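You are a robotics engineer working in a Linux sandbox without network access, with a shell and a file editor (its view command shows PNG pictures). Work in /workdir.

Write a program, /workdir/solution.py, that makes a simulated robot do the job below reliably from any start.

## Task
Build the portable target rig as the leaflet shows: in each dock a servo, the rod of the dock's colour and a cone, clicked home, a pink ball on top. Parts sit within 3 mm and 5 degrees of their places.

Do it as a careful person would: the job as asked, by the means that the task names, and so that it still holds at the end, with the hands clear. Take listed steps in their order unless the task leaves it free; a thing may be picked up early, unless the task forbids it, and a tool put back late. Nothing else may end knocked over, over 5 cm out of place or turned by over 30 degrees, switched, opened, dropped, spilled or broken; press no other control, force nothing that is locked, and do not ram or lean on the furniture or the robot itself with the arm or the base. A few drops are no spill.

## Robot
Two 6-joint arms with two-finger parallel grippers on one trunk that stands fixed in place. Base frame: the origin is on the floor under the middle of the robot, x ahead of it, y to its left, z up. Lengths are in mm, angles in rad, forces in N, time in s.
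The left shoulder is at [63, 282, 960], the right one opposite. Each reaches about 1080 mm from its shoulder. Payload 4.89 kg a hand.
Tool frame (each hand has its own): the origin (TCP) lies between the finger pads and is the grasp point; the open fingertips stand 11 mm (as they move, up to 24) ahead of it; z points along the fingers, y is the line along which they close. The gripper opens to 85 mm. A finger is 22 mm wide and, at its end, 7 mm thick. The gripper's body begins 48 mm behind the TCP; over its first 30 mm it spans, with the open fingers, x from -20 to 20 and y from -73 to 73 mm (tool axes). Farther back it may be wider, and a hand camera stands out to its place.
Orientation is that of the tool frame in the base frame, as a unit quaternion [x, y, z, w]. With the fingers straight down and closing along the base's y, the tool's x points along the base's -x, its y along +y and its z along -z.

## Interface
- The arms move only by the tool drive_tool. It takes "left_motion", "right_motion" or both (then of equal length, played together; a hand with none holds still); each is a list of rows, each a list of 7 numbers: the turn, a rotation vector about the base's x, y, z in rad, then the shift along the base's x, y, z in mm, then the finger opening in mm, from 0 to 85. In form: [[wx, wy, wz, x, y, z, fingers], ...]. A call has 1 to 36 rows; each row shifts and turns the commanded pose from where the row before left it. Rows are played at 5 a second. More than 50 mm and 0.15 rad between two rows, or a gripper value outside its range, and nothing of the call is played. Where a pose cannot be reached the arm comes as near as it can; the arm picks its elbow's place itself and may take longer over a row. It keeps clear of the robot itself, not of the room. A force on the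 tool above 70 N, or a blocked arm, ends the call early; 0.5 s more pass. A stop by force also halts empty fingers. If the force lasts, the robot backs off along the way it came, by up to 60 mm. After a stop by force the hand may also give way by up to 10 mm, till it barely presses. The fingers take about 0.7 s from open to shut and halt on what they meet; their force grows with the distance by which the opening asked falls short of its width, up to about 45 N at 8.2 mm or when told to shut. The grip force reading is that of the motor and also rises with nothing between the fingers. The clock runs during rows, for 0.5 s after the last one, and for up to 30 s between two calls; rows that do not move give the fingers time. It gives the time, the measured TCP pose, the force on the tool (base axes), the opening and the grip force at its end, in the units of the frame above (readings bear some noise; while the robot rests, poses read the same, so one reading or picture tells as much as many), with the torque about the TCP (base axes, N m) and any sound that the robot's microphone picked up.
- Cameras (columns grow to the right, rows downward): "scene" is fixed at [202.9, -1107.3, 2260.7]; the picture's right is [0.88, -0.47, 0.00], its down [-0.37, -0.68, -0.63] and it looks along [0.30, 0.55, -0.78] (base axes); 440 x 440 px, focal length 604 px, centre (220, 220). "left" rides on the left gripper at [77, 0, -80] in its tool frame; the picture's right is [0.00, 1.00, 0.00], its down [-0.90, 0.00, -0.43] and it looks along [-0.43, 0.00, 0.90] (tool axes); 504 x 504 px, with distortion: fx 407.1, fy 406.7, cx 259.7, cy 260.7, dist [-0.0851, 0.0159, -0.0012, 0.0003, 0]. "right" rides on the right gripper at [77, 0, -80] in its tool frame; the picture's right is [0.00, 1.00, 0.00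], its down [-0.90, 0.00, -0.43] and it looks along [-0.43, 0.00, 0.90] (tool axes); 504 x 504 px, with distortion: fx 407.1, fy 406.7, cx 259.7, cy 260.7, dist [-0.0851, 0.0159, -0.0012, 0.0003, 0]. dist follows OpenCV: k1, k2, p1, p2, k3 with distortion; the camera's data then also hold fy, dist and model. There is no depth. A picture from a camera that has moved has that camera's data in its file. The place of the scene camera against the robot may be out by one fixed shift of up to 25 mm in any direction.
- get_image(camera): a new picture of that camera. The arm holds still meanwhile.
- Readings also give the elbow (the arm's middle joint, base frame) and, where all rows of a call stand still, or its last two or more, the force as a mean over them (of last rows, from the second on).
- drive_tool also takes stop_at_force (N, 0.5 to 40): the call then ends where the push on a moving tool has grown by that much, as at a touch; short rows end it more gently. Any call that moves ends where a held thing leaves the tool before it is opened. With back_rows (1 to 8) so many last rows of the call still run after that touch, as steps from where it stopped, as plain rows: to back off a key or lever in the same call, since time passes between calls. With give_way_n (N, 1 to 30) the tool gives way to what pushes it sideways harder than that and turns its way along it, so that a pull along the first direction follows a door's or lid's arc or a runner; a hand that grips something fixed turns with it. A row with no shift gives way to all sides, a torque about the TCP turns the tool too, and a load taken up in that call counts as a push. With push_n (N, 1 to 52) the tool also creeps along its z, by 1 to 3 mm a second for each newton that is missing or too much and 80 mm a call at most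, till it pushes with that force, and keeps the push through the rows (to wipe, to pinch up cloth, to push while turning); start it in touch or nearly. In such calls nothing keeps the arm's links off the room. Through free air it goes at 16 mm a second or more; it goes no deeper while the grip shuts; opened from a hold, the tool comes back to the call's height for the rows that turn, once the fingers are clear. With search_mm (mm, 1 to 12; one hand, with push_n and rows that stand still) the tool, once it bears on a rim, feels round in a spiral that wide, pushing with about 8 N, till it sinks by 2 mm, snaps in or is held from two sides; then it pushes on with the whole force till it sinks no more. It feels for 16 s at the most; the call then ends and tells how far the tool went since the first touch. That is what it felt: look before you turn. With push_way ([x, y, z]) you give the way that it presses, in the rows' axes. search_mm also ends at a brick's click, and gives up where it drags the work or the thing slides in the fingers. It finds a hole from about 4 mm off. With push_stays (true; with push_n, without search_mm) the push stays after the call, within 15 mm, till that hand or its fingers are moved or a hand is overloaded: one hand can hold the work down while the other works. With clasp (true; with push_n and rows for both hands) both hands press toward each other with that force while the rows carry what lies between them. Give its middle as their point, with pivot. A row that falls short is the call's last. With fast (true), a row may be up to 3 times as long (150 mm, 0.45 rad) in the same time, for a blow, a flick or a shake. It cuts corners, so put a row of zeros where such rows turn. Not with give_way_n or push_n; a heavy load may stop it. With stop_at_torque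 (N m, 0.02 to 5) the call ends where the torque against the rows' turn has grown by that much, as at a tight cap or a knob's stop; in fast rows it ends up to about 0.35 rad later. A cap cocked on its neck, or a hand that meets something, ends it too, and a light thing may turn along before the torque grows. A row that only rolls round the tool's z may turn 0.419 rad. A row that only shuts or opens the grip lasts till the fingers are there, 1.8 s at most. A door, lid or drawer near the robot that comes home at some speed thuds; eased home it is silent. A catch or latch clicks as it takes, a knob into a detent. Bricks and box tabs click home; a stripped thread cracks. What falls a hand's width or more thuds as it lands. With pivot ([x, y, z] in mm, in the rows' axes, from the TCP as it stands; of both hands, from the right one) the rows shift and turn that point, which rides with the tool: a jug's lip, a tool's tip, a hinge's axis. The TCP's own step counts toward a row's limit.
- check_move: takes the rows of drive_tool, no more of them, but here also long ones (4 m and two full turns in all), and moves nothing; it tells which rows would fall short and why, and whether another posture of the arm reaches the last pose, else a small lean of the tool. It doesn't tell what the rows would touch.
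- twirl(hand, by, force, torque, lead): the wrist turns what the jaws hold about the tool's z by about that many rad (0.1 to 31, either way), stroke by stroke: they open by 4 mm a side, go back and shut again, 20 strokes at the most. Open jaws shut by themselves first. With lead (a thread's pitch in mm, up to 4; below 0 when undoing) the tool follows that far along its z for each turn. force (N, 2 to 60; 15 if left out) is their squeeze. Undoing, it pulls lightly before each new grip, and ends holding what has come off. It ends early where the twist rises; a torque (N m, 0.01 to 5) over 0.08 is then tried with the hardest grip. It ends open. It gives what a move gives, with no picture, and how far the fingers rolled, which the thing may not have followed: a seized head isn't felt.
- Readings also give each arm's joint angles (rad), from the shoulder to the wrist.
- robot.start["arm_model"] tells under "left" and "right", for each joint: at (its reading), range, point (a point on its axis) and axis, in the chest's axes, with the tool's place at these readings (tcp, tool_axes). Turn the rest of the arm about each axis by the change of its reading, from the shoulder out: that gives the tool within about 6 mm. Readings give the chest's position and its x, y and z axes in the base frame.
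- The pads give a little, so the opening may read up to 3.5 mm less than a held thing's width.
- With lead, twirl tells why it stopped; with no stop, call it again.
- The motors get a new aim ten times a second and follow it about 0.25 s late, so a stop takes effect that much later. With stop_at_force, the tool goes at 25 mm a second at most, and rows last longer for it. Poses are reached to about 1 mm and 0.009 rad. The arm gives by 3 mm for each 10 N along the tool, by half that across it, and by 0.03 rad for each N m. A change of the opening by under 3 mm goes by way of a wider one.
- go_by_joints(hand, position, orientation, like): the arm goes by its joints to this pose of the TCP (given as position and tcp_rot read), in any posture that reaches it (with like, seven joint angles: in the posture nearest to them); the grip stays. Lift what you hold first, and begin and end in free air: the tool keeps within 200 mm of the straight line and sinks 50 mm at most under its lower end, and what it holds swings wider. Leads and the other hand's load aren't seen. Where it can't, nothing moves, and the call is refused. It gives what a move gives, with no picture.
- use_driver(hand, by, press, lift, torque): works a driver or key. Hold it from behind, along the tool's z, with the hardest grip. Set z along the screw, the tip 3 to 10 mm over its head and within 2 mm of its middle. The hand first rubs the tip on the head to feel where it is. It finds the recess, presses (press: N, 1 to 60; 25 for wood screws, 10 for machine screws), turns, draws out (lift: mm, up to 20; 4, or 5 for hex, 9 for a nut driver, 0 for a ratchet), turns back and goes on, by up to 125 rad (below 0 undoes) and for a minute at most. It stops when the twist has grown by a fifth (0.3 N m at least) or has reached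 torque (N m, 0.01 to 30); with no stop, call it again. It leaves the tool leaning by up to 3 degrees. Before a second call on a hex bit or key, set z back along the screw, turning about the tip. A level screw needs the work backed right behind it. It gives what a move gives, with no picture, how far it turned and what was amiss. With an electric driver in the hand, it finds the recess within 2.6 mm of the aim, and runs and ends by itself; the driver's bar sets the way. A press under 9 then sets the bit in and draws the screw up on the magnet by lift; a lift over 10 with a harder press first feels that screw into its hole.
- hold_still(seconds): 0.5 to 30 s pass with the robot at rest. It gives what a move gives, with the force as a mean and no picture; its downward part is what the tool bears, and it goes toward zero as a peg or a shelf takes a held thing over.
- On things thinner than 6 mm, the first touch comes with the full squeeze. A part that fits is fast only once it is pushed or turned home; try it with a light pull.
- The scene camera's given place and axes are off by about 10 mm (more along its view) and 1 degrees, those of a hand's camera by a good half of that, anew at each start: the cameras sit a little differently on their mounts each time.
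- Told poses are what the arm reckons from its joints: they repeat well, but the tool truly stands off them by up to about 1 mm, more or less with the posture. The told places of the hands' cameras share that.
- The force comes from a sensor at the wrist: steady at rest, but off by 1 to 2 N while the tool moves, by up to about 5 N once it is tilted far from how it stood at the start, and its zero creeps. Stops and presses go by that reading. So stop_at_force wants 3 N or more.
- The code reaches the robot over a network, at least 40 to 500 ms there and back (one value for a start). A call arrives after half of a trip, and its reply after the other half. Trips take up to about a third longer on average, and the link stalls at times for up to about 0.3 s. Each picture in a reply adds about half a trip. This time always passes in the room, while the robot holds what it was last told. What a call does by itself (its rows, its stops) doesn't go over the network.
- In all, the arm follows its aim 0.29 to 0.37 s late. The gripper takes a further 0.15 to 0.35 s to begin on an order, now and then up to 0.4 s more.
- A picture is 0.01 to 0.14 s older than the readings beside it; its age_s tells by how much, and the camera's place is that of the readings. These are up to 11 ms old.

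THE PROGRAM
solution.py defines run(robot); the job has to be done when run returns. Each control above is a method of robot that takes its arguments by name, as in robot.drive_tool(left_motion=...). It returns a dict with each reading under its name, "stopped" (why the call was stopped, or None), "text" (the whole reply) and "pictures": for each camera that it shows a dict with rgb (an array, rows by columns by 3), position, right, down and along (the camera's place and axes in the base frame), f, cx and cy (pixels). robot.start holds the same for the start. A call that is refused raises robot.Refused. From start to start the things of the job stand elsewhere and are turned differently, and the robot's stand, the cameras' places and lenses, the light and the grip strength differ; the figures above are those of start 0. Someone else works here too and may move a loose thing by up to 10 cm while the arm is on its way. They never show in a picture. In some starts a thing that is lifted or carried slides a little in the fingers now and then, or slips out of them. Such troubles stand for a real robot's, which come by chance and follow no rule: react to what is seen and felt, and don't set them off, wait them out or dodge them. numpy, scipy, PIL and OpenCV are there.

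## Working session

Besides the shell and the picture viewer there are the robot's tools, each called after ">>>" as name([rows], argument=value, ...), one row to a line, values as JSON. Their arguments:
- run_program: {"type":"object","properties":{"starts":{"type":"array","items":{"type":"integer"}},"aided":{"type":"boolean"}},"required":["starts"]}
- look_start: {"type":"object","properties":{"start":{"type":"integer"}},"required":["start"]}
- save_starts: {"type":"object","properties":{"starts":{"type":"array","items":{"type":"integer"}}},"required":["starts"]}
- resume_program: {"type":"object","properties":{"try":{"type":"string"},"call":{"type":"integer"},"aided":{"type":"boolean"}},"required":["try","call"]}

Start 0 reads:
t: 0.0
left_position: [673.8, 297.5, 1022.1]
left_tcp_rot: [0.0, 1.0, 0.0, 0.0]
left_force: [0.0, 0.0, 0.0]
left_wrist_torque: [0.0, 0.0, 0.0]
left_finger_gap: 85.1
left_gripper_force: 0.0
left_joint angles: [-0.019, 0.316, 0.0, 1.511, 1.827, 1.571, -0.019]
left_elbow: [192.1, 415.1, 1364.2]
right_position: [564.3, -244.2, 1028.1]
right_tcp_rot: [0.0, 1.0, 0.0, 0.0]
right_force: [0.0, 0.0, 0.0]
right_wrist_torque: [0.0, 0.0, 0.0]
right_finger_gap: 85.1
right_gripper_force: 0.1
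right_joint angles: [0.082, 0.098, 0.0, 1.765, 1.864, 1.571, 0.082]
right_elbow: [101.0, -410.1, 1383.0]
chest position: [-0.1, 0.1, 960.0]
chest axes: [[1.0, 0.0, 0.0], [0.0, 1.0, 0.0], [0.0, 0.0, 1.0]]
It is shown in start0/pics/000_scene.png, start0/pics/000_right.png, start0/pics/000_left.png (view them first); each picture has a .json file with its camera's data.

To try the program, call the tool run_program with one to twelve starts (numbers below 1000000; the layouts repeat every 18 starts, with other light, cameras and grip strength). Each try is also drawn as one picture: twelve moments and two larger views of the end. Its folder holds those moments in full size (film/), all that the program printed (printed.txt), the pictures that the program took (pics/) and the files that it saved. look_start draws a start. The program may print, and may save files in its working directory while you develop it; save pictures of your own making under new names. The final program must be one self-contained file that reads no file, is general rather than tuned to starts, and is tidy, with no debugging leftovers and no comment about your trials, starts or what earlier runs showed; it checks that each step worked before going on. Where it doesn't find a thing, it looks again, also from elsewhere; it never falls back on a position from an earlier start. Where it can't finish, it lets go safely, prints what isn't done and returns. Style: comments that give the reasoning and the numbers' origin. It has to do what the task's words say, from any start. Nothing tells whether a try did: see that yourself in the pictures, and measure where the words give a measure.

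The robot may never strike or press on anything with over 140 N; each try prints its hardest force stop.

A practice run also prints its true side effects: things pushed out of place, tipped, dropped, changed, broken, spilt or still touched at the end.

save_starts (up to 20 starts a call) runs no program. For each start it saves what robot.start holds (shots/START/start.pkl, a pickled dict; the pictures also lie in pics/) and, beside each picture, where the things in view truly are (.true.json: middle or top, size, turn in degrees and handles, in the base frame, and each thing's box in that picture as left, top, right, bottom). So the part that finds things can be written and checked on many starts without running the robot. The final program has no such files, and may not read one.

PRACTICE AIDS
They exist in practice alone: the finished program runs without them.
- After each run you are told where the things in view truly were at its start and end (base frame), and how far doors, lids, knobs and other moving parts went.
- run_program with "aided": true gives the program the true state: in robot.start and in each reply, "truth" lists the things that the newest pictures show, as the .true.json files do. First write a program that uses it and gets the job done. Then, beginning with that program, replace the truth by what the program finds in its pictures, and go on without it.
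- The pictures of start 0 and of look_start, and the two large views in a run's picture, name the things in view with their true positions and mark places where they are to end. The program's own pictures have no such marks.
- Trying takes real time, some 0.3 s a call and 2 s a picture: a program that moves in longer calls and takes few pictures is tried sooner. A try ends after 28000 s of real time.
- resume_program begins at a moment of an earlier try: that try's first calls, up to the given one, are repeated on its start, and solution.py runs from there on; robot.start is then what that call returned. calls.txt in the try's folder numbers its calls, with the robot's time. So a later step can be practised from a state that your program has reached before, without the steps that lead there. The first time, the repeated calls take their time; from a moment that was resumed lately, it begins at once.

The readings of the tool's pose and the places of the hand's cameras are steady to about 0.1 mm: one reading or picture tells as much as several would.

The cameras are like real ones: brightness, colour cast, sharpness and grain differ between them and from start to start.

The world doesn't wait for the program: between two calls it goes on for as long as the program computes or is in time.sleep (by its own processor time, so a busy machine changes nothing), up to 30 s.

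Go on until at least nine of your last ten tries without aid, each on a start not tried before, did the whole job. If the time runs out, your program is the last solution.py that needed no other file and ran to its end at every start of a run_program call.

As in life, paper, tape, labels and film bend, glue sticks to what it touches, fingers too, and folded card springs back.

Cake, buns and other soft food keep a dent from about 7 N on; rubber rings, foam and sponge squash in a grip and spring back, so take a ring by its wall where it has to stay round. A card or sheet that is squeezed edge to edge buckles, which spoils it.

```bash
cd /workdir && ls -laR . | head -50 && cat start0/pics/*.json && nproc && free -g && python3 -c "import numpy, scipy, cv2, PIL; print(numpy.__version__, scipy.__version__, cv2.__version__, PIL.__version__)"; python3 --version
```

```text
.:
total 16
drwxr-xr-x  4 agent agent 4096 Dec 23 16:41 .
drwxr-xr-x 22 root  root  4096 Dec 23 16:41 ..
drwxr-xr-x  2 agent agent 4096 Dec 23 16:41 pics
drwxr-xr-x  3 agent agent 4096 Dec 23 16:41 start0

./pics:
total 8
drwxr-xr-x 2 agent agent 4096 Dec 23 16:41 .
drwxr-xr-x 4 agent agent 4096 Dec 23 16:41 ..

./start0:
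total 12
drwxr-xr-x 3 agent agent 4096 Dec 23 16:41 .
drwxr-xr-x 4 agent agent 4096 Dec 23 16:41 ..
drwxr-xr-x 2 agent agent 4096 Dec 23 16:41 pics

./start0/pics:
total 980
drwxr-xr-x 2 agent agent   4096 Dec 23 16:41 .
drwxr-xr-x 3 agent agent   4096 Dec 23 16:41 ..
-rw-r--r-- 1 agent agent    269 Jan  1  1970 000_left.json
-rw-r--r-- 1 agent agent 302290 Jan  1  1970 000_left.png
-rw-r--r-- 1 agent agent    271 Jan  1  1970 000_right.json
-rw-r--r-- 1 agent agent 372190 Jan  1  1970 000_right.png
-rw-r--r-- 1 agent agent    198 Jan  1  1970 000_scene.json
-rw-r--r-- 1 agent agent 304716 Jan  1  1970 000_scene.png
{"position": [597.5, 297.4, 1102.0], "right": [-0.0004, 1.0, 0.0006], "down": [0.9022, 0.0, 0.4314], "along": [0.4314, 0.0007, -0.9022], "f": 407.1, "cx": 259.7, "cy": 260.7, "fy": 406.7, "dist": [-0.0851, 0.0159, -0.0012, 0.0003, 0], "model": "radial", "age_s": 0.042}{"position": [487.6, -243.8, 1107.8], "right": [-0.0008, 1.0, 0.0012], "down": [0.9023, 0.0002, 0.431], "along": [0.431, 0.0014, -0.9023], "f": 407.1, "cx": 259.7, "cy": 260.7, "fy": 406.7, "dist": [-0.0851, 0.0159, -0.0012, 0.0003, 0], "model": "radial", "age_s": 0.028}{"position": [202.9, -1107.3, 2260.7], "right": [0.8806, -0.4739, 0.0], "down": [-0.3686, -0.6848, -0.6286], "along": [0.2979, 0.5535, -0.7777], "f": 604.4, "cx": 220.0, "cy": 220.0, "age_s": 0.091}2
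               total        used        free      shared  buff/cache   available
Mem:               3           0           3           0           0           3
Swap:              0           0           0
2.3.5 1.16.1 4.12.0 12.3.0
Python 3.13.15
```

View /workdir/start0/pics/000_scene.png

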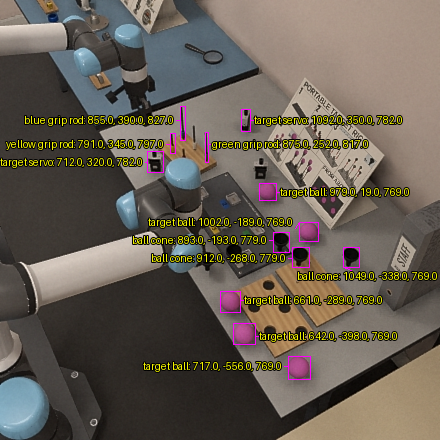

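View /workdir/start0/pics/000_right.png

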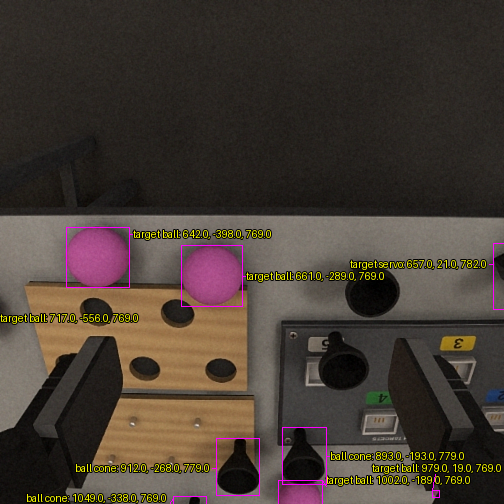

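View /workdir/start0/pics/000_left.png

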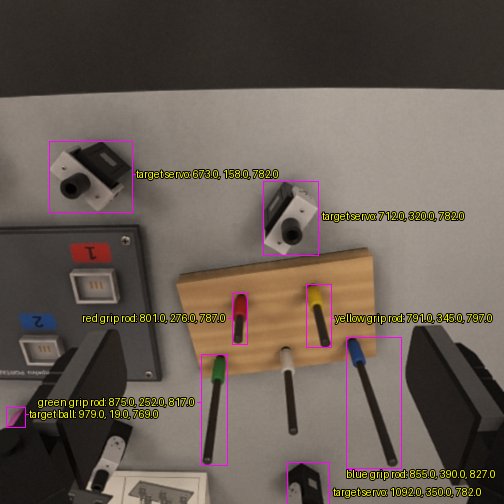

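>>> save_starts(starts=[0,1,2,3,4,5,6,7,8,9,10,11,12,13,14,15,16,17])

```text
shots/0: start.pkl, pics/000_scene.true.json, pics/000_right.true.json, pics/000_left.true.json
shots/1: start.pkl, pics/000_scene.true.json, pics/000_right.true.json, pics/000_left.true.json
shots/2: start.pkl, pics/000_scene.true.json, pics/000_right.true.json, pics/000_left.true.json
shots/3: start.pkl, pics/000_scene.true.json, pics/000_right.true.json, pics/000_left.true.json
shots/4: start.pkl, pics/000_scene.true.json, pics/000_right.true.json, pics/000_left.true.json
shots/5: start.pkl, pics/000_scene.true.json, pics/000_right.true.json, pics/000_left.true.json
shots/6: start.pkl, pics/000_scene.true.json, pics/000_right.true.json, pics/000_left.true.json
shots/7: start.pkl, pics/000_scene.true.json, pics/000_right.true.json, pics/000_left.true.json
shots/8: start.pkl, pics/000_scene.true.json, pics/000_right.true.json, pics/000_left.true.json
shots/9: start.pkl, pics/000_scene.true.json, pics/000_right.true.json, pics/000_left.true.json
shots/10: start.pkl, pics/000_scene.true.json, pics/000_right.true.json, pics/000_left.true.json
shots/11: start.pkl, pics/000_scene.true.json, pics/000_right.true.json, pics/000_left.true.json
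shots/12: start.pkl, pics/000_scene.true.json, pics/000_right.true.json, pics/000_left.true.json
shots/13: start.pkl, pics/000_scene.true.json, pics/000_right.true.json, pics/000_left.true.json
shots/14: start.pkl, pics/000_scene.true.json, pics/000_right.true.json, pics/000_left.true.json
shots/15: start.pkl, pics/000_scene.true.json, pics/000_right.true.json, pics/000_left.true.json
shots/16: start.pkl, pics/000_scene.true.json, pics/000_right.true.json, pics/000_left.true.json
shots/17: start.pkl, pics/000_scene.true.json, pics/000_right.true.json, pics/000_left.true.json
```

>>> look_start(start=1)

```text
t: 0.0
left_position: [524.7, 197.4, 1078.6]
left_tcp_rot: [0.001, 1.0, 0.0, 0.001]
left_force: [0.0, 0.0, 0.0]
left_wrist_torque: [0.0, 0.0, 0.0]
left_finger_gap: 85.3
left_gripper_force: 0.1
left_joint angles: [0.183, 0.024, 0.0, 1.71, 1.737, 1.571, 0.183]
left_elbow: [68.8, 411.0, 1385.0]
right_position: [704.0, -340.1, 1028.0]
right_tcp_rot: [0.0, 1.0, 0.0, 0.0]
right_force: [0.0, 0.0, 0.0]
right_wrist_torque: [0.0, 0.0, 0.0]
right_finger_gap: 85.3
right_gripper_force: 0.0
right_joint angles: [-0.084, 0.368, 0.0, 1.426, 1.794, 1.571, -0.084]
right_elbow: [212.8, -425.9, 1356.9]
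chest position: [0.0, 0.1, 960.1]
chest axes: [[1.0, 0.0, 0.0], [0.0, 1.0, 0.0], [0.0, 0.0, 1.0]]
pictures: runs/002_start1/pics/000_scene.png, runs/002_start1/pics/000_right.png, runs/002_start1/pics/000_left.png
```

```bash
cd /workdir && ls -R shots/0 runs; for c in scene right left; do echo; echo $c; cat shots/0/pics/000_$c.true.json; done; python3 -c "
import pickle
s=pickle.load(open('shots/0/start.pkl','rb'))
for k,v in s.items():
    if k=='pictures':
        for c,p in v.items(): print(c,{a:(b if a!='rgb' else b.shape) for a,b in p.items()})
    else: print(k,':',v)
"
```

```text
runs:
002_start1

runs/002_start1:
pics

runs/002_start1/pics:
000_left.json
000_left.png
000_right.json
000_right.png
000_scene.json
000_scene.png

shots/0:
pics
start.pkl

shots/0/pics:
000_left.json
000_left.png
000_left.true.json
000_right.json
000_right.png
000_right.true.json
000_scene.json
000_scene.png
000_scene.true.json

scene
{"time_s": 0.0, "things": [{"name": "target ball", "centre": [1002.0, -189.0, 769.0], "size": [58.0, 58.0, 58.0], "yaw": -57.0, "tilt": 0, "foot_top_z": [740.0, 798.0], "box": [299, 222, 318, 241]}, {"name": "target ball", "centre": [979.0, 19.0, 769.0], "size": [58.0, 58.0, 58.0], "yaw": 96.0, "tilt": 0, "foot_top_z": [740.0, 798.0], "box": [259, 183, 276, 200]}, {"name": "target ball", "centre": [717.0, -556.0, 769.0], "size": [58.0, 58.0, 58.0], "yaw": -177.0, "tilt": 86, "foot_top_z": [726.0, 812.0], "box": [288, 356, 310, 379]}, {"name": "target ball", "centre": [661.0, -289.0, 769.0], "size": [58.0, 58.0, 58.0], "yaw": -20.0, "tilt": 0, "foot_top_z": [740.0, 798.0], "box": [220, 291, 240, 312]}, {"name": "target ball", "centre": [642.0, -398.0, 769.0], "size": [58.0, 58.0, 58.0], "yaw": -156.0, "tilt": 0, "foot_top_z": [740.0, 798.0], "box": [233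, 323, 255, 344]}, {"name": "target servo", "centre": [1092.0, 350.0, 782.0], "size": [48.0, 27.0, 84.0], "yaw": -132.0, "tilt": 0, "foot_top_z": [740.0, 824.0], "box": [241, 109, 250, 131]}, {"name": "red grip rod", "centre": [801.0, 276.0, 787.0], "size": [13.0, 13.0, 90.0], "yaw": -82.0, "tilt": 0, "foot_top_z": [742.0, 832.0]}, {"name": "ball cone", "centre": [893.0, -193.0, 779.0], "size": [47.0, 47.0, 58.0], "yaw": -9.0, "tilt": 0, "foot_top_z": [750.0, 808.0], "box": [273, 232, 289, 252]}, {"name": "target servo", "centre": [657.0, 21.0, 782.0], "size": [48.0, 27.0, 84.0], "yaw": -57.0, "tilt": 0, "foot_top_z": [740.0, 824.0]}, {"name": "blue grip rod", "centre": [855.0, 390.0, 827.0], "size": [13.0, 13.0, 170.0], "yaw": -82.0, "tilt": 0, "foot_top_z": [742.0, 912.0], "box": [180, 106, 185, 140]}, {"name": "ball cone", "centre": [912.0, -268.0, 779.0], "size": [47.0, 47.0, 58.0], "yaw": 81.0, "tilt": 0, "foot_top_z": [750.0, 808.0], "box": [292, 247, 309, 267]}, {"name": "target servo", "centre": [673.0, 158.0, 782.0], "size": [48.0, 27.0, 84.0], "yaw": -136.0, "tilt": 0, "foot_top_z": [740.0, 824.0]}, {"name": "yellow grip rod", "centre": [791.0, 345.0, 797.0], "size": [13.0, 13.0, 110.0], "yaw": -82.0, "tilt": 0, "foot_top_z": [742.0, 852.0], "box": [170, 133, 175, 153]}, {"name": "ball cone", "centre": [1049.0, -338.0, 769.0], "size": [47.0, 47.0, 58.0], "yaw": 43.0, "tilt": 0, "foot_top_z": [740.0, 798.0], "box": [343, 247, 359, 267]}, {"name": "target servo", "centre": [712.0, 320.0, 782.0], "size": [48.0, 27.0, 84.0], "yaw": 147.0, "tilt": 0, "foot_top_z": [740.0, 824.0], "box": [147, 151, 163, 172]}, {"name": "green grip rod", "centre": [875.0, 252.0, 817.0], "size": [13.0, 13.0, 150.0], "yaw": -82.0, "tilt": 0, "foot_top_z": [742.0, 892.0], "box": [205, 132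, 208, 162]}]}
right
{"time_s": 0.0, "things": [{"name": "target ball", "centre": [1002.0, -189.0, 769.0], "size": [58.0, 58.0, 58.0], "yaw": -57.0, "tilt": 0, "foot_top_z": [740.0, 798.0], "box": [278, 480, 322, 523]}, {"name": "target ball", "centre": [979.0, 19.0, 769.0], "size": [58.0, 58.0, 58.0], "yaw": 96.0, "tilt": 0, "foot_top_z": [740.0, 798.0], "box": [432, 490, 439, 497]}, {"name": "target ball", "centre": [717.0, -556.0, 769.0], "size": [58.0, 58.0, 58.0], "yaw": -177.0, "tilt": 86, "foot_top_z": [726.0, 812.0], "box": [-8, 303, -2, 334]}, {"name": "target ball", "centre": [661.0, -289.0, 769.0], "size": [58.0, 58.0, 58.0], "yaw": -20.0, "tilt": 0, "foot_top_z": [740.0, 798.0], "box": [181, 245, 242, 306]}, {"name": "target ball", "centre": [642.0, -398.0, 769.0], "size": [58.0, 58.0, 58.0], "yaw": -156.0, "tilt": 0, "foot_top_z": [740.0, 798.0], "box": [66, 227, 129, 287]}, {"name": "target servo", "centre": [1092.0, 350.0, 782.0], "size": [48.0, 27.0, 84.0], "yaw": -132.0, "tilt": 0, "foot_top_z": [740.0, 824.0]}, {"name": "red grip rod", "centre": [801.0, 276.0, 787.0], "size": [13.0, 13.0, 90.0], "yaw": -82.0, "tilt": 0, "foot_top_z": [742.0, 832.0]}, {"name": "ball cone", "centre": [893.0, -193.0, 779.0], "size": [47.0, 47.0, 58.0], "yaw": -9.0, "tilt": 0, "foot_top_z": [750.0, 808.0], "box": [282, 427, 326, 484]}, {"name": "target servo", "centre": [657.0, 21.0, 782.0], "size": [48.0, 27.0, 84.0], "yaw": -57.0, "tilt": 0, "foot_top_z": [740.0, 824.0], "box": [493, 243, 529, 309]}, {"name": "blue grip rod", "centre": [855.0, 390.0, 827.0], "size": [13.0, 13.0, 170.0], "yaw": -82.0, "tilt": 0, "foot_top_z": [742.0, 912.0]}, {"name": "ball cone", "centre": [912.0, -268.0, 779.0], "size": [47.0, 47.0, 58.0], "yaw": 81.0, "tilt": 0, "foot_top_z": [750.0, 808.0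], "box": [216, 438, 259, 495]}, {"name": "target servo", "centre": [673.0, 158.0, 782.0], "size": [48.0, 27.0, 84.0], "yaw": -136.0, "tilt": 0, "foot_top_z": [740.0, 824.0]}, {"name": "yellow grip rod", "centre": [791.0, 345.0, 797.0], "size": [13.0, 13.0, 110.0], "yaw": -82.0, "tilt": 0, "foot_top_z": [742.0, 852.0]}, {"name": "ball cone", "centre": [1049.0, -338.0, 769.0], "size": [47.0, 47.0, 58.0], "yaw": 43.0, "tilt": 0, "foot_top_z": [740.0, 798.0], "box": [173, 496, 206, 528]}, {"name": "target servo", "centre": [712.0, 320.0, 782.0], "size": [48.0, 27.0, 84.0], "yaw": 147.0, "tilt": 0, "foot_top_z": [740.0, 824.0]}, {"name": "green grip rod", "centre": [875.0, 252.0, 817.0], "size": [13.0, 13.0, 150.0], "yaw": -82.0, "tilt": 0, "foot_top_z": [742.0, 892.0]}]}
left
{"time_s": 0.0, "things": [{"name": "target ball", "centre": [1002.0, -189.0, 769.0], "size": [58.0, 58.0, 58.0], "yaw": -57.0, "tilt": 0, "foot_top_z": [740.0, 798.0]}, {"name": "target ball", "centre": [979.0, 19.0, 769.0], "size": [58.0, 58.0, 58.0], "yaw": 96.0, "tilt": 0, "foot_top_z": [740.0, 798.0], "box": [6, 407, 25, 427]}, {"name": "target ball", "centre": [717.0, -556.0, 769.0], "size": [58.0, 58.0, 58.0], "yaw": -177.0, "tilt": 86, "foot_top_z": [726.0, 812.0]}, {"name": "target ball", "centre": [661.0, -289.0, 769.0], "size": [58.0, 58.0, 58.0], "yaw": -20.0, "tilt": 0, "foot_top_z": [740.0, 798.0]}, {"name": "target ball", "centre": [642.0, -398.0, 769.0], "size": [58.0, 58.0, 58.0], "yaw": -156.0, "tilt": 0, "foot_top_z": [740.0, 798.0]}, {"name": "target servo", "centre": [1092.0, 350.0, 782.0], "size": [48.0, 27.0, 84.0], "yaw": -132.0, "tilt": 0, "foot_top_z": [740.0, 824.0], "box": [287, 462, 329, 528]}, {"name": "red grip rod", "centre": [801.0, 276.0, 787.0], "size": [13.0, 13.0, 90.0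], "yaw": -82.0, "tilt": 0, "foot_top_z": [742.0, 832.0], "box": [232, 293, 247, 344]}, {"name": "ball cone", "centre": [893.0, -193.0, 779.0], "size": [47.0, 47.0, 58.0], "yaw": -9.0, "tilt": 0, "foot_top_z": [750.0, 808.0]}, {"name": "target servo", "centre": [657.0, 21.0, 782.0], "size": [48.0, 27.0, 84.0], "yaw": -57.0, "tilt": 0, "foot_top_z": [740.0, 824.0]}, {"name": "blue grip rod", "centre": [855.0, 390.0, 827.0], "size": [13.0, 13.0, 170.0], "yaw": -82.0, "tilt": 0, "foot_top_z": [742.0, 912.0], "box": [346, 337, 401, 468]}, {"name": "ball cone", "centre": [912.0, -268.0, 779.0], "size": [47.0, 47.0, 58.0], "yaw": 81.0, "tilt": 0, "foot_top_z": [750.0, 808.0]}, {"name": "target servo", "centre": [673.0, 158.0, 782.0], "size": [48.0, 27.0, 84.0], "yaw": -136.0, "tilt": 0, "foot_top_z": [740.0, 824.0], "box": [49, 141, 132, 212]}, {"name": "yellow grip rod", "centre": [791.0, 345.0, 797.0], "size": [13.0, 13.0, 110.0], "yaw": -82.0, "tilt": 0, "foot_top_z": [742.0, 852.0], "box": [306, 284, 331, 347]}, {"name": "ball cone", "centre": [1049.0, -338.0, 769.0], "size": [47.0, 47.0, 58.0], "yaw": 43.0, "tilt": 0, "foot_top_z": [740.0, 798.0]}, {"name": "target servo", "centre": [712.0, 320.0, 782.0], "size": [48.0, 27.0, 84.0], "yaw": 147.0, "tilt": 0, "foot_top_z": [740.0, 824.0], "box": [263, 181, 318, 255]}, {"name": "green grip rod", "centre": [875.0, 252.0, 817.0], "size": [13.0, 13.0, 150.0], "yaw": -82.0, "tilt": 0, "foot_top_z": [742.0, 892.0], "box": [201, 354, 227, 465]}]}stopped : None
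text : t: 0.0
left_position: [673.8, 297.5, 1022.1]
left_tcp_rot: [0.0, 1.0, 0.0, 0.0]
left_force: [0.0, 0.0, 0.0]
left_wrist_torque: [0.0, 0.0, 0.0]
left_finger_gap: 85.1
left_gripper_force: 0.0
left_joint angles: [-0.019, 0.316, 0.0, 1.511, 1.827, 1.571, -0.019]
left_elbow: [192.1, 415.1, 1364.2]
right_position: [564.3, -244.2, 1028.1]
right_tcp_rot: [0.0, 1.0, 0.0, 0.0]
right_force: [0.0, 0.0, 0.0]
right_wrist_torque: [0.0, 0.0, 0.0]
right_finger_gap: 85.1
right_gripper_force: 0.1
right_joint angles: [0.082, 0.098, 0.0, 1.765, 1.864, 1.571, 0.082]
right_elbow: [101.0, -410.1, 1383.0]
chest position: [-0.1, 0.1, 960.0]
chest axes: [[1.0, 0.0, 0.0], [0.0, 1.0, 0.0], [0.0, 0.0, 1.0]]
t : 0.0
left_position : [673.8, 297.5, 1022.1]
left_tcp_rot : [0.0, 1.0, 0.0, 0.0]
left_force : [0.0, 0.0, 0.0]
left_wrist_torque : [0.0, 0.0, 0.0]
left_finger_gap : 85.1
left_gripper_force : 0.0
left_joint angles : [-0.019, 0.316, 0.0, 1.511, 1.827, 1.571, -0.019]
left_elbow : [192.1, 415.1, 1364.2]
right_position : [564.3, -244.2, 1028.1]
right_tcp_rot : [0.0, 1.0, 0.0, 0.0]
right_force : [0.0, 0.0, 0.0]
right_wrist_torque : [0.0, 0.0, 0.0]
right_finger_gap : 85.1
right_gripper_force : 0.1
right_joint angles : [0.082, 0.098, 0.0, 1.765, 1.864, 1.571, 0.082]
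right_elbow : [101.0, -410.1, 1383.0]
chest position : [-0.1, 0.1, 960.0]
chest axes : [[1.0, 0.0, 0.0], [0.0, 1.0, 0.0], [0.0, 0.0, 1.0]]
scene {'position': array([  202.9, -1107.3,  2260.7]), 'right': array([ 0.8806, -0.4739,  0.    ]), 'down': array([-0.3686, -0.6848, -0.6286]), 'along': array([ 0.2979,  0.5535, -0.7777]), 'f': 604.4, 'cx': 220.0, 'cy': 220.0, 'age_s': 0.091, 'rgb': (440, 440, 3)}
right {'position': array([ 487.6, -243.8, 1107.8]), 'right': array([-8.0e-04,  1.0e+00,  1.2e-03]), 'down': array([9.023e-01, 2.000e-04, 4.310e-01]), 'along': array([ 0.431 ,  0.0014, -0.9023]), 'f': 407.1, 'cx': 259.7, 'cy': 260.7, 'fy': 406.7, 'dist': array([-0.0851,  0.0159, -0.0012,  0.0003,  0.    ]), 'model': 'radial', 'age_s': 0.028, 'rgb': (504, 504, 3)}
left {'position': array([ 597.5,  297.4, 1102. ]), 'right': array([-4.e-04,  1.e+00,  6.e-04]), 'down': array([0.9022, 0.    , 0.4314]), 'along': array([ 4.314e-01,  7.000e-04, -9.022e-01]), 'f': 407.1, 'cx': 259.7, 'cy': 260.7, 'fy': 406.7, 'dist': array([-0.0851,  0.0159, -0.0012,  0.0003,  0.    ]), 'model': 'radial', 'age_s': 0.042, 'rgb': (504, 504, 3)}
arm_model : {'left': {'at': [-0.01885, 0.31625, 0.0, 1.51128, 1.82788, 1.57062, -0.01868], 'range': [[-2.96706, 2.96706], [-1.65806, 1.95477], [0.0, 0.0], [0.03491, 2.86234], [-1.15192, 4.76475], [-2.96706, 2.96706], [-3.05433, 3.05433]], 'point': [[60.0, 420.0, 0.0], [62.6, 282.0, 0.0], [62.6, 282.0, 0.0], [192.3, 415.5, 403.9], [571.4, 422.6, 304.4], [573.8, 295.6, 304.4], [673.8, 297.5, 204.4]], 'axis': [[0.0, 0.0, -1.0], [-0.0188, 0.9998, 0.0], [0.0, 0.0, 0.0], [-0.0188, 0.9998, 0.0], [0.0188, -0.9998, 0.0], [0.9998, 0.0188, 0.0003], [-0.0003, 0.0002, 1.0]], 'slides': [False, False, False, False, False, False, False], 'tcp': [673.8, 297.5, 62.3], 'tool_axes':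 [[-1.0, -0.0001, -0.0003], [-0.0001, 1.0, -0.0002], [0.0003, -0.0002, -1.0]]}, 'right': {'at': [0.08168, 0.09791, 0.0, 1.76505, 1.86331, 1.5708, 0.08151], 'range': [[-2.96706, 2.96706], [-1.65806, 1.95477], [0.0, 0.0], [0.03491, 2.86234], [-1.15192, 4.76475], [-2.96706, 2.96706], [-3.05433, 3.05433]], 'point': [[60.0, -420.0, 0.0], [48.7, -282.5, 0.0], [48.7, -282.5, 0.0], [100.8, -409.6, 423.0], [475.0, -379.0, 310.0], [464.6, -252.4, 310.0], [564.3, -244.3, 210.1]], 'axis': [[0.0, 0.0, 1.0], [-0.0816, 0.9967, 0.0], [0.0, 0.0, 0.0], [-0.0816, 0.9967, 0.0], [0.0816, -0.9967, 0.0], [-0.9967, -0.0816, -0.0003], [0.0002, 0.0001, -1.0]], 'slides': [False, False, False, False, False, False, False], 'tcp': [564.3, -244.2, 68.0], 'tool_axes': [[-1.0, -0.0001, -0.0002], [-0.0001, 1.0, 0.0001], [0.0002, 0.0001, -1.0]]}}
```

View /workdir/runs/002_start1/pics/000_scene.png

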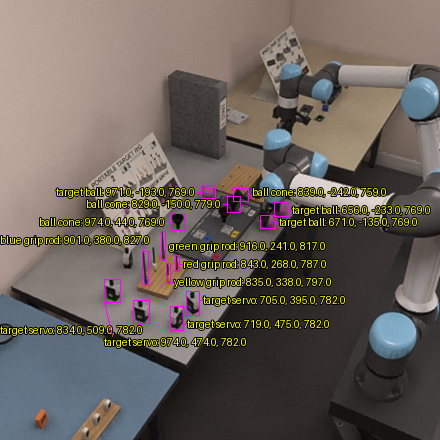

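```bash
cd /workdir && mkdir -p v && cat > sheet.py <<'E'
import pickle, numpy as np, cv2, sys
for g in range(0,18,3):
    rows=[]
    for s in range(g,g+3):
        st=pickle.load(open(f'shots/{s}/start.pkl','rb'))
        ims=[cv2.resize(st['pictures'][c]['rgb'],(504,504),interpolation=cv2.INTER_CUBIC) for c in ('scene','right','left')]
        r=np.hstack(ims).copy(); cv2.putText(r,str(s),(5,25),0,1,(255,255,0),2)
        rows.append(r)
        print(s,[ (c,st['pictures'][c]['rgb'].shape[:2],st['pictures'][c]['f']) for c in ('scene','right','left')], st['pictures']['scene']['position'], st['left_position'], st['right_position'], st['chest position'])
    cv2.imwrite(f'v/sheet{g}.png',np.vstack(rows)[:,:,::-1])
E
python3 sheet.py
```

```text
0 [('scene', (440, 440), 604.4), ('right', (504, 504), 407.1), ('left', (504, 504), 407.1)] [  202.9 -1107.3  2260.7] [673.8, 297.5, 1022.1] [564.3, -244.2, 1028.1] [-0.1, 0.1, 960.0]
1 [('scene', (440, 440), 604.4), ('right', (504, 504), 407.1), ('left', (504, 504), 407.1)] [ -57.4 1602.6 2265.6] [524.7, 197.4, 1078.6] [704.0, -340.1, 1028.0] [0.0, 0.1, 960.1]
2 [('scene', (440, 440), 386.5), ('right', (504, 504), 407.1), ('left', (504, 504), 407.1)] [ 612.   428.  1701.9] [539.1, 154.1, 987.9] [641.3, -343.0, 998.1] [-0.1, -0.0, 960.2]
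3 [('scene', (440, 440), 478.1), ('right', (504, 504), 407.1), ('left', (504, 504), 407.1)] [ 614.5  780.9 1542.3] [554.4, 309.5, 1039.1] [594.3, -261.9, 1057.7] [-0.0, -0.2, 960.1]
4 [('scene', (440, 440), 520.9), ('right', (504, 504), 407.1), ('left', (504, 504), 407.1)] [ 526.3 -789.6 1871.5] [656.3, 377.0, 1060.6] [634.8, -214.6, 996.4] [-0.2, -0.1, 960.0]
5 [('scene', (440, 440), 604.4), ('right', (504, 504), 407.1), ('left', (504, 504), 407.1)] [ 279.5 1285.5 2037.3] [685.1, 411.9, 1037.3] [605.6, -162.6, 1083.0] [-0.1, -0.1, 960.1]
6 [('scene', (440, 440), 397.7), ('right', (504, 504), 407.1), ('left', (504, 504), 407.1)] [ 498.2  551.7 1702.7] [545.1, 261.0, 1019.3] [562.9, -249.7, 1059.7] [-0.0, -0.1, 960.1]
7 [('scene', (440, 440), 454.4), ('right', (504, 504), 407.1), ('left', (504, 504), 407.1)] [ 571.8 -937.3 1402.6] [602.5, 147.7, 1011.2] [584.2, -300.5, 1081.8] [-0.1, -0.0, 960.0]
8 [('scene', (440, 440), 418.0), ('right', (504, 504), 407.1), ('left', (504, 504), 407.1)] [ 596.9  692.6 1653.1] [567.0, 352.7, 1025.0] [689.1, -233.9, 1023.0] [0.1, 0.1, 959.9]
9 [('scene', (440, 440), 380.5), ('right', (504, 504), 407.1), ('left', (504, 504), 407.1)] [ 523.9  749.1 1448.7] [640.2, 202.9, 1081.6] [706.6, -291.1, 1030.3] [0.1, -0.0, 959.9]
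10 [('scene', (440, 440), 604.4), ('right', (504, 504), 407.1), ('left', (504, 504), 407.1)] [  125.9 -1050.1  2255.3] [631.3, 138.1, 1048.5] [594.7, -309.9, 992.2] [-0.1, -0.2, 960.0]
11 [('scene', (440, 440), 395.9), ('right', (504, 504), 407.1), ('left', (504, 504), 407.1)] [ 543.8 -822.6 1535.8] [543.3, 139.2, 1025.4] [596.6, -313.7, 981.9] [-0.1, 0.2, 960.0]
12 [('scene', (440, 440), 445.8), ('right', (504, 504), 407.1), ('left', (504, 504), 407.1)] [ 459.2  636.3 1483.5] [540.5, 146.6, 1061.1] [537.5, -359.6, 1070.6] [0.0, 0.1, 960.1]
13 [('scene', (440, 440), 505.7), ('right', (504, 504), 407.1), ('left', (504, 504), 407.1)] [ 620.3  586.  1483.5] [545.4, 130.2, 1059.6] [619.5, -307.2, 1057.2] [0.2, 0.1, 960.1]
14 [('scene', (440, 440), 357.7), ('right', (504, 504), 407.1), ('left', (504, 504), 407.1)] [ 378.4 -465.1 1708.2] [535.4, 282.0, 1075.4] [537.2, -162.0, 1020.1] [-0.0, -0.2, 960.2]
15 [('scene', (440, 440), 554.6), ('right', (504, 504), 407.1), ('left', (504, 504), 407.1)] [ 362.3  980.7 1901.6] [569.6, 262.1, 1026.6] [672.8, -300.8, 1031.3] [0.2, -0.0, 959.9]
16 [('scene', (440, 440), 384.1), ('right', (504, 504), 407.1), ('left', (504, 504), 407.1)] [ 490.7 -608.9 1720.5] [650.2, 319.4, 998.9] [505.7, -242.2, 1031.1] [-0.1, -0.2, 960.0]
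17 [('scene', (440, 440), 517.5), ('right', (504, 504), 407.1), ('left', (504, 504), 407.1)] [ 453.1  938.  1448.9] [401.9, 594.1, 1076.3] [673.7, -412.1, 1011.5] [-0.1, -0.0, 960.0]
```

View /workdir/v/sheet0.png

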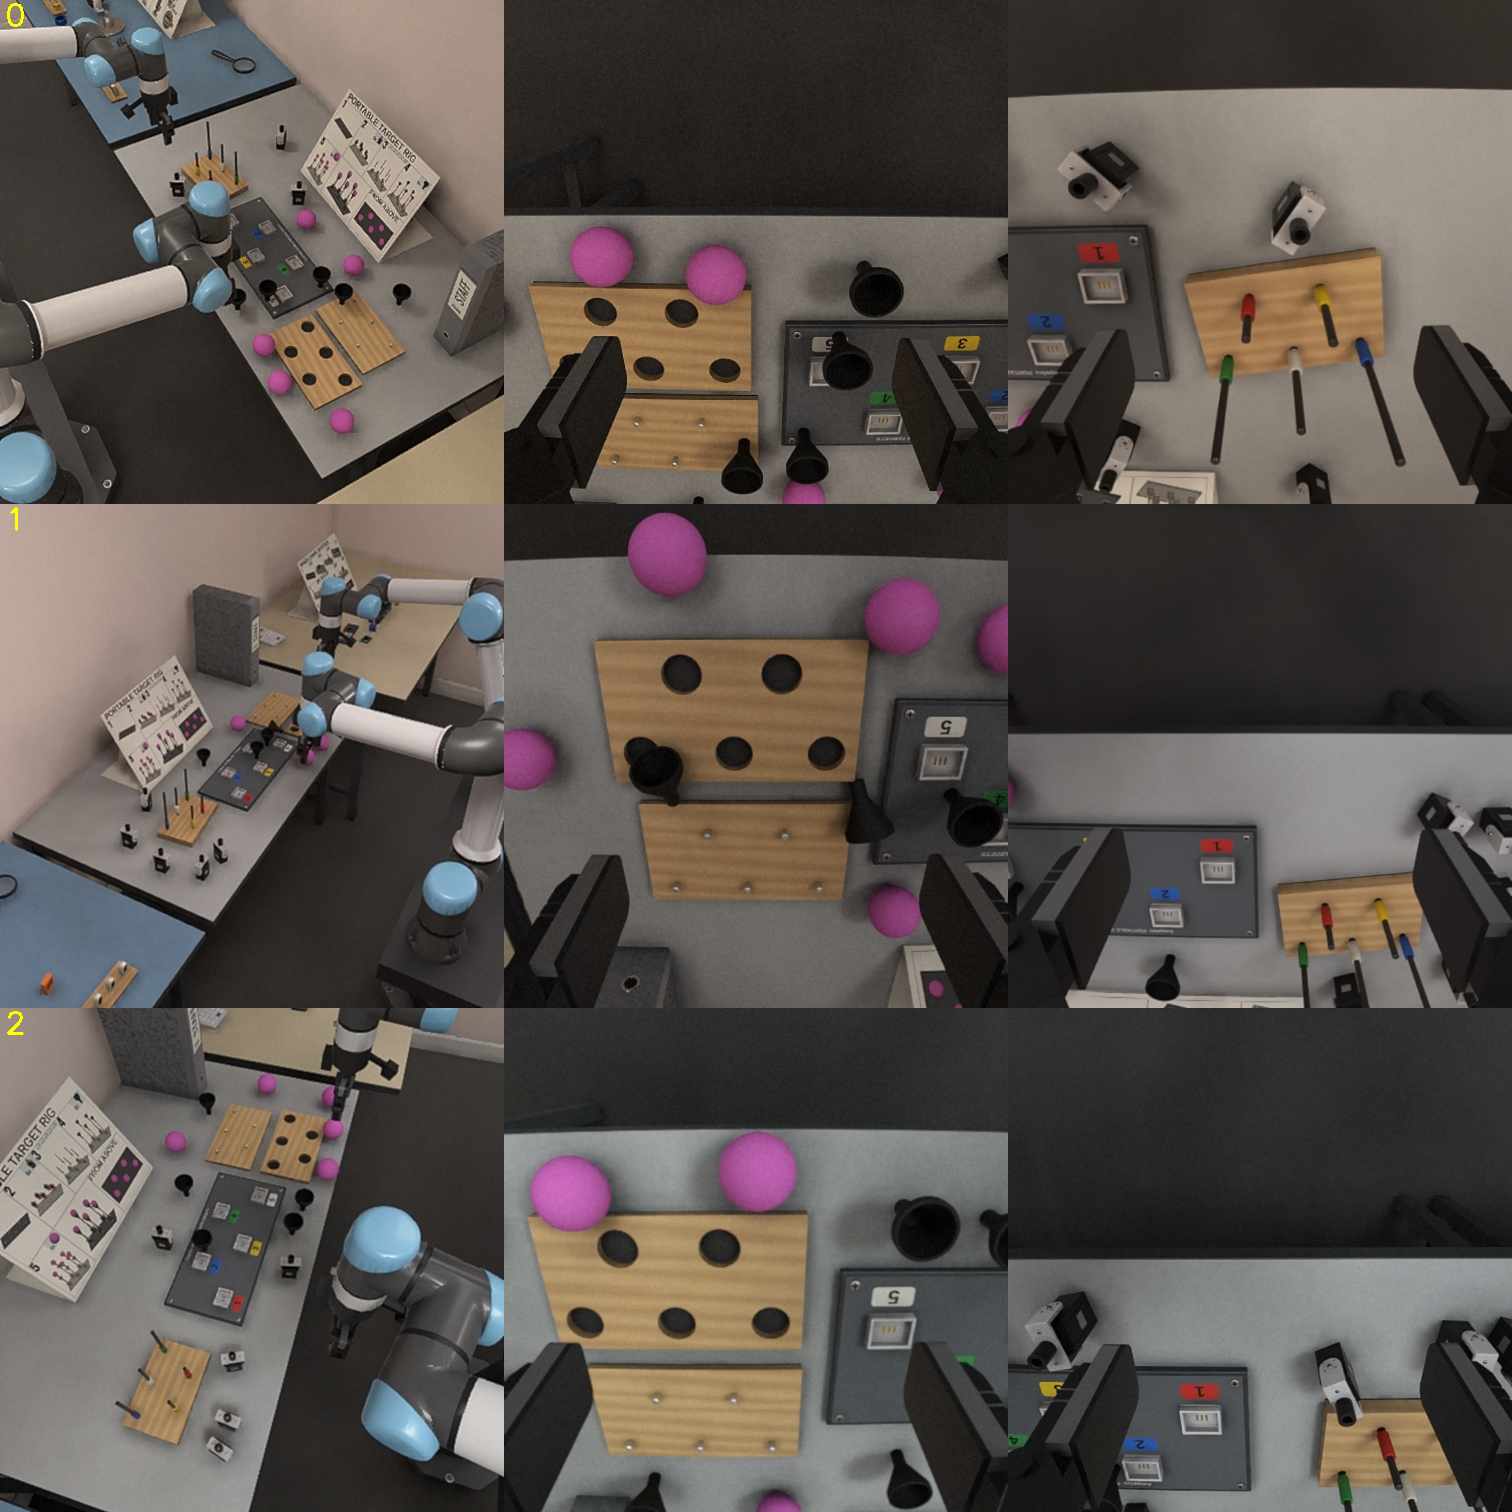

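View /workdir/v/sheet3.png

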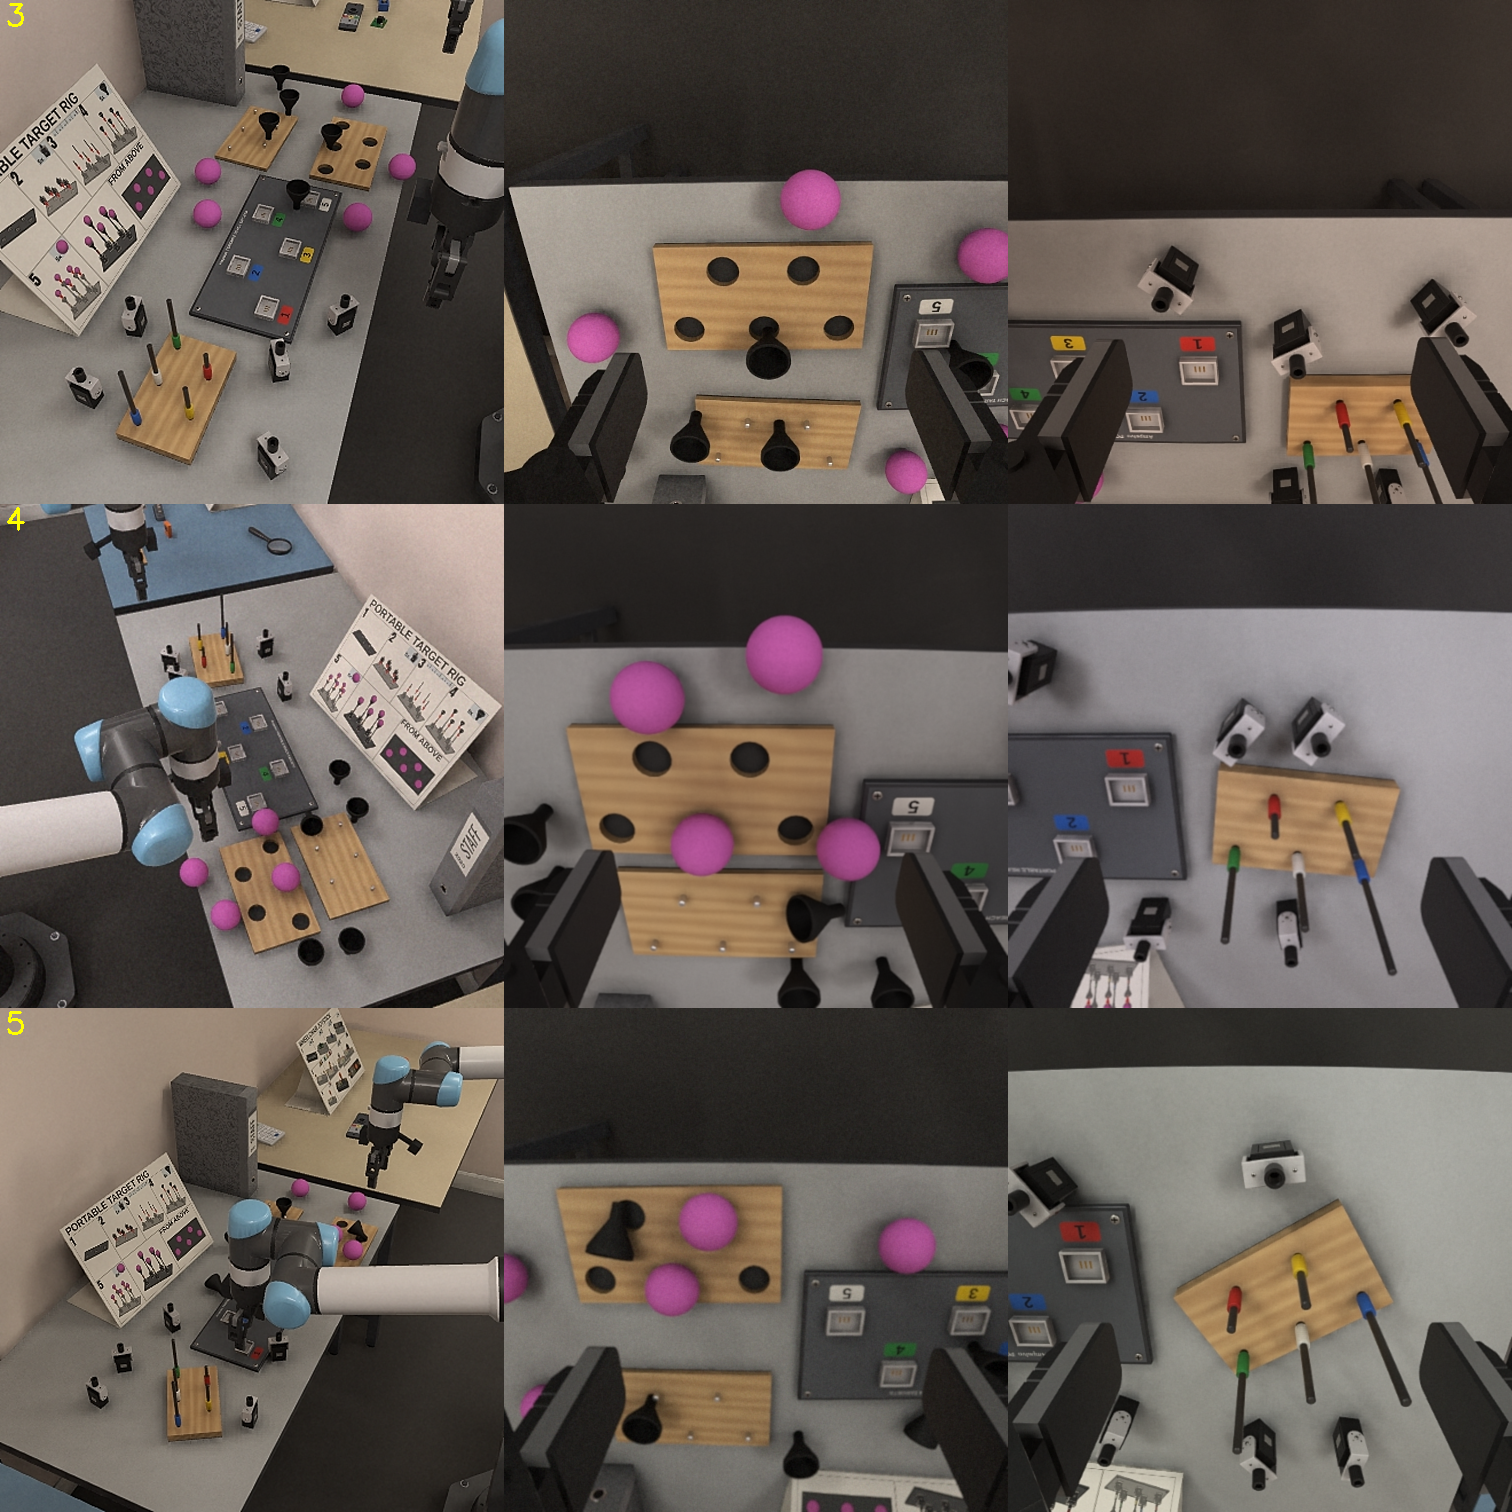

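```bash
cd /workdir && cat > truth.py <<'E'
import json
def truth(s):
    out={}
    for c in ('scene','right','left'):
        for t in json.load(open(f'shots/{s}/pics/000_{c}.true.json'))['things']:
            out[(t['name'],tuple(t['centre']))]=t
    return sorted(out.values(),key=lambda t:(t['name'],t['centre'][1]))
if __name__=='__main__':
    for s in range(18):
        T=truth(s)
        print('start',s)
        for n in ('servo','cone','target ball','rod'):
            print('  ',n,' '.join('%s(%d,%d,%d|%d%s)'%(t['name'][:3] if n=='rod' else '',*t['centre'],t['yaw'],(' T%d'%t['tilt'] if t['tilt'] else '')) for t in T if n in t['name']))
        print('  other',[t['name'] for t in T if not any(n in t['name'] for n in ('servo','cone','target ball','rod'))])
E
python3 truth.py | grep -v 'other \[\]'
```

```text
start 0
   servo (657,21,782|-57) (673,158,782|-136) (712,320,782|147) (1092,350,782|-132)
   cone (1049,-338,769|43) (912,-268,779|81) (893,-193,779|-9)
   target ball (717,-556,769|-177 T86) (642,-398,769|-156) (661,-289,769|-20) (1002,-189,769|-57) (979,19,769|96)
   rod blu(855,390,827|-82) gre(875,252,817|-82) red(801,276,787|-82) yel(791,345,797|-82)
start 1
   servo (705,395,782|156) (974,474,782|-179) (719,475,782|-89) (834,509,782|-175)
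   cone (839,-242,759|-83 T68) (829,-150,779|-56) (974,44,769|-165)
   target ball (781,-568,769|-60) (612,-414,769|93 T81) (656,-233,769|126) (971,-193,769|88 T62) (671,-135,769|175)
   rod blu(901,380,827|-84) gre(916,241,817|-84) red(843,268,787|-84) yel(835,338,797|-84)
start 2
   servo (662,-31,782|-168) (721,217,782|26) (693,333,782|-4) (692,388,782|-15)
   cone (1019,-474,769|-170) (674,-220,769|-44) (876,-32,779|35)
   target ball (684,-608,769|23) (880,-608,769|-138) (653,-486,769|36) (638,-343,769|-30) (1061,-321,769|79)
   rod blu(873,375,827|-91) gre(871,235,817|-91) red(801,271,787|-91) yel(802,341,797|-91)
start 3
   servo (994,334,782|-81) (735,337,782|120) (1005,478,782|173) (701,487,782|-37)
   cone (981,-483,769|146) (793,-265,771|-170) (811,-41,779|-3)
   target ball (782,-467,769|-173) (621,-223,769|79) (1022,-71,769|-178) (683,-35,769|94) (973,54,769|-25)
   rod blu(907,499,827|-91) gre(905,359,817|-91) red(835,395,787|-91) yel(836,465,797|-91)
start 4
   servo (969,235,782|-88) (715,353,782|141) (975,405,782|9) (714,423,782|145)
   cone (849,-437,769|49) (770,-434,769|-22) (885,-151,762|-135 T62) (988,-65,769|-169)
   target ball (645,-306,769|-107) (783,-270,775|-90) (611,-198,769|-95 T93) (787,-134,775|-77 T10)
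   rod blu(877,481,827|-97) gre(861,342,817|-97) red(796,385,787|-97) yel(804,455,797|-97)
start 5
   servo (706,212,782|-147) (996,234,782|153) (1034,403,782|-143) (1030,515,782|-10)
   cone (917,-314,779|176) (993,-115,769|161) (953,62,757|32 T71)
   target ball (730,-462,769|150) (920,-455,769|43) (739,-264,775|-89) (663,-221,775|-89) (689,-16,769|89)
   rod blu(820,507,827|-59) gre(892,387,817|-59) red(814,381,787|-59) yel(778,441,797|-59)
start 6
   servo (686,97,782|-174) (1022,243,782|160) (663,261,782|69) (782,513,782|62)
   cone (898,-318,779|82) (642,-194,769|-39) (851,-45,779|71)
   target ball (800,-541,769|-156) (635,-470,769|-37) (642,-334,769|150) (1019,-110,769|170) (665,-91,769|66)
   rod blu(937,377,827|-87) gre(944,237,817|-87) red(872,269,787|-87) yel(869,339,797|-87)
start 7
   servo (668,127,782|-157) (652,281,782|112) (1070,346,782|-43) (858,415,782|153)
   cone (1073,-243,769|61) (1002,-57,769|27) (1000,98,769|164)
   target ball (942,-584,769|117) (771,-284,775|-150 T4) (970,-225,769|-142) (678,-218,769|169) (686,-124,769|147)
   rod blu(844,332,827|-84) gre(858,193,817|-84) red(785,221,787|-84) yel(778,291,797|-84)
start 8
   servo (672,176,782|-128) (760,354,782|47) (1034,365,782|-112) (716,459,782|-177)
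   cone (968,-438,769|-143) (1048,-76,769|-92) (992,127,769|159)
   target ball (850,-449,769|-45) (707,-314,775|-90) (1070,-191,769|137) (650,-82,769|-124) (1010,44,769|-16)
   rod blu(920,484,827|-91) gre(918,344,817|-91) red(849,380,787|-91) yel(850,450,797|-91)
start 9
   servo (649,117,782|107) (912,264,782|-50) (953,444,782|69) (668,482,782|144)
   cone (982,-479,756|-168 T71) (685,-410,781|44) (756,-34,779|-116)
   target ball (790,-564,769|18) (698,-324,775|-84) (652,-193,769|-152 T75) (949,-125,769|66) (669,-82,769|63)
   rod blu(842,412,827|-99) gre(821,274,817|-99) red(757,319,787|-99) yel(768,388,797|-99)
start 10
   servo (671,134,782|148) (742,264,782|30) (675,344,782|-73) (802,411,782|21)
   cone (723,-583,769|82) (914,-447,779|142) (664,-210,769|-150)
   target ball (845,-622,769|104) (629,-534,769|-134) (783,-508,775|-90) (785,-284,775|-10 T1) (951,-243,769|23)
   rod blu(975,334,827|-91) gre(972,194,817|-91) red(902,231,787|-91) yel(904,301,797|-91)
start 11
   servo (972,141,782|-68) (660,203,782|33) (743,305,782|-5) (697,409,782|22)
   cone (966,-460,779|3) (695,-127,769|63) (849,-47,779|19)
   target ball (697,-558,769|-168) (651,-380,769|-9) (783,-370,775|-90) (783,-282,775|-90) (958,-175,769|-64)
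   rod blu(890,400,827|-60) gre(960,279,817|-60) red(882,274,787|-60) yel(847,335,797|-60)
start 12
   servo (663,7,782|73) (984,51,782|-95) (652,166,782|-124) (874,399,782|-130)
   cone (1074,-369,769|-95) (765,-184,779|74) (833,-105,779|167)
   target ball (790,-625,769|-97) (783,-420,775|-90) (643,-401,769|115) (783,-332,775|-90) (664,-226,769|40)
   rod blu(830,321,827|-88) gre(836,182,817|-88) red(765,214,787|-88) yel(762,284,797|-88)
start 13
   servo (670,-89,782|-6) (651,14,782|-140) (652,158,782|-67) (723,251,782|-125)
   cone (858,-564,779|-108) (914,-455,779|87) (1014,-178,769|-16)
   target ball (711,-667,769|157) (783,-558,775|-90) (732,-334,775|-52 T10) (999,-292,769|-6) (640,-240,769|161)
   rod blu(945,313,827|-116) gre(883,188,817|-116) red(836,250,787|-116) yel(867,313,797|-116)
start 14
   servo (1012,288,782|-87) (1077,290,782|-22) (675,397,782|155) (916,493,782|-108)
   cone (896,-508,769|-70) (1057,-297,769|-56) (934,-146,769|-43)
   target ball (692,-511,769|-153) (707,-276,775|-90) (786,-184,775|-81 T11) (690,-152,769|177) (675,-64,769|103)
   rod blu(923,418,827|-88) gre(928,278,817|-88) red(857,311,787|-88) yel(854,381,797|-88)
start 15
   servo (1041,141,782|78) (641,164,782|-69) (684,292,782|-99) (1042,574,782|-3)
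   cone (698,-435,769|153) (770,-234,781|153) (964,40,769|-145)
   target ball (861,-481,769|131) (958,-451,769|-149) (698,-309,775|-175 T10) (1048,-142,769|151) (671,43,769|66)
   rod blu(871,507,827|-85) gre(883,367,817|-85) red(810,396,787|-85) yel(804,466,797|-85)
start 16
   servo (987,126,782|-120) (1002,264,782|101) (705,357,782|-62) (753,430,782|144)
   cone (847,-248,762|0 T62) (760,-234,769|-134) (957,-135,769|-12)
   target ball (781,-574,769|-62) (885,-565,769|33) (783,-458,775|-90) (653,-444,769|61) (654,-173,769|-134)
   rod blu(927,389,827|-101) gre(900,251,817|-101) red(838,299,787|-101) yel(851,368,797|-101)
start 17
   servo (649,137,782|73) (984,236,782|123) (1062,402,782|92) (773,485,782|164)
   cone (868,-421,779|-144) (849,-170,779|93) (1045,53,769|-55)
   target ball (778,-550,769|130) (904,-546,769|-82) (633,-484,769|135) (631,-215,769|92) (991,-158,769|113)
   rod blu(871,379,827|-83) gre(888,241,817|-83) red(814,267,787|-83) yel(806,336,797|-83)
```

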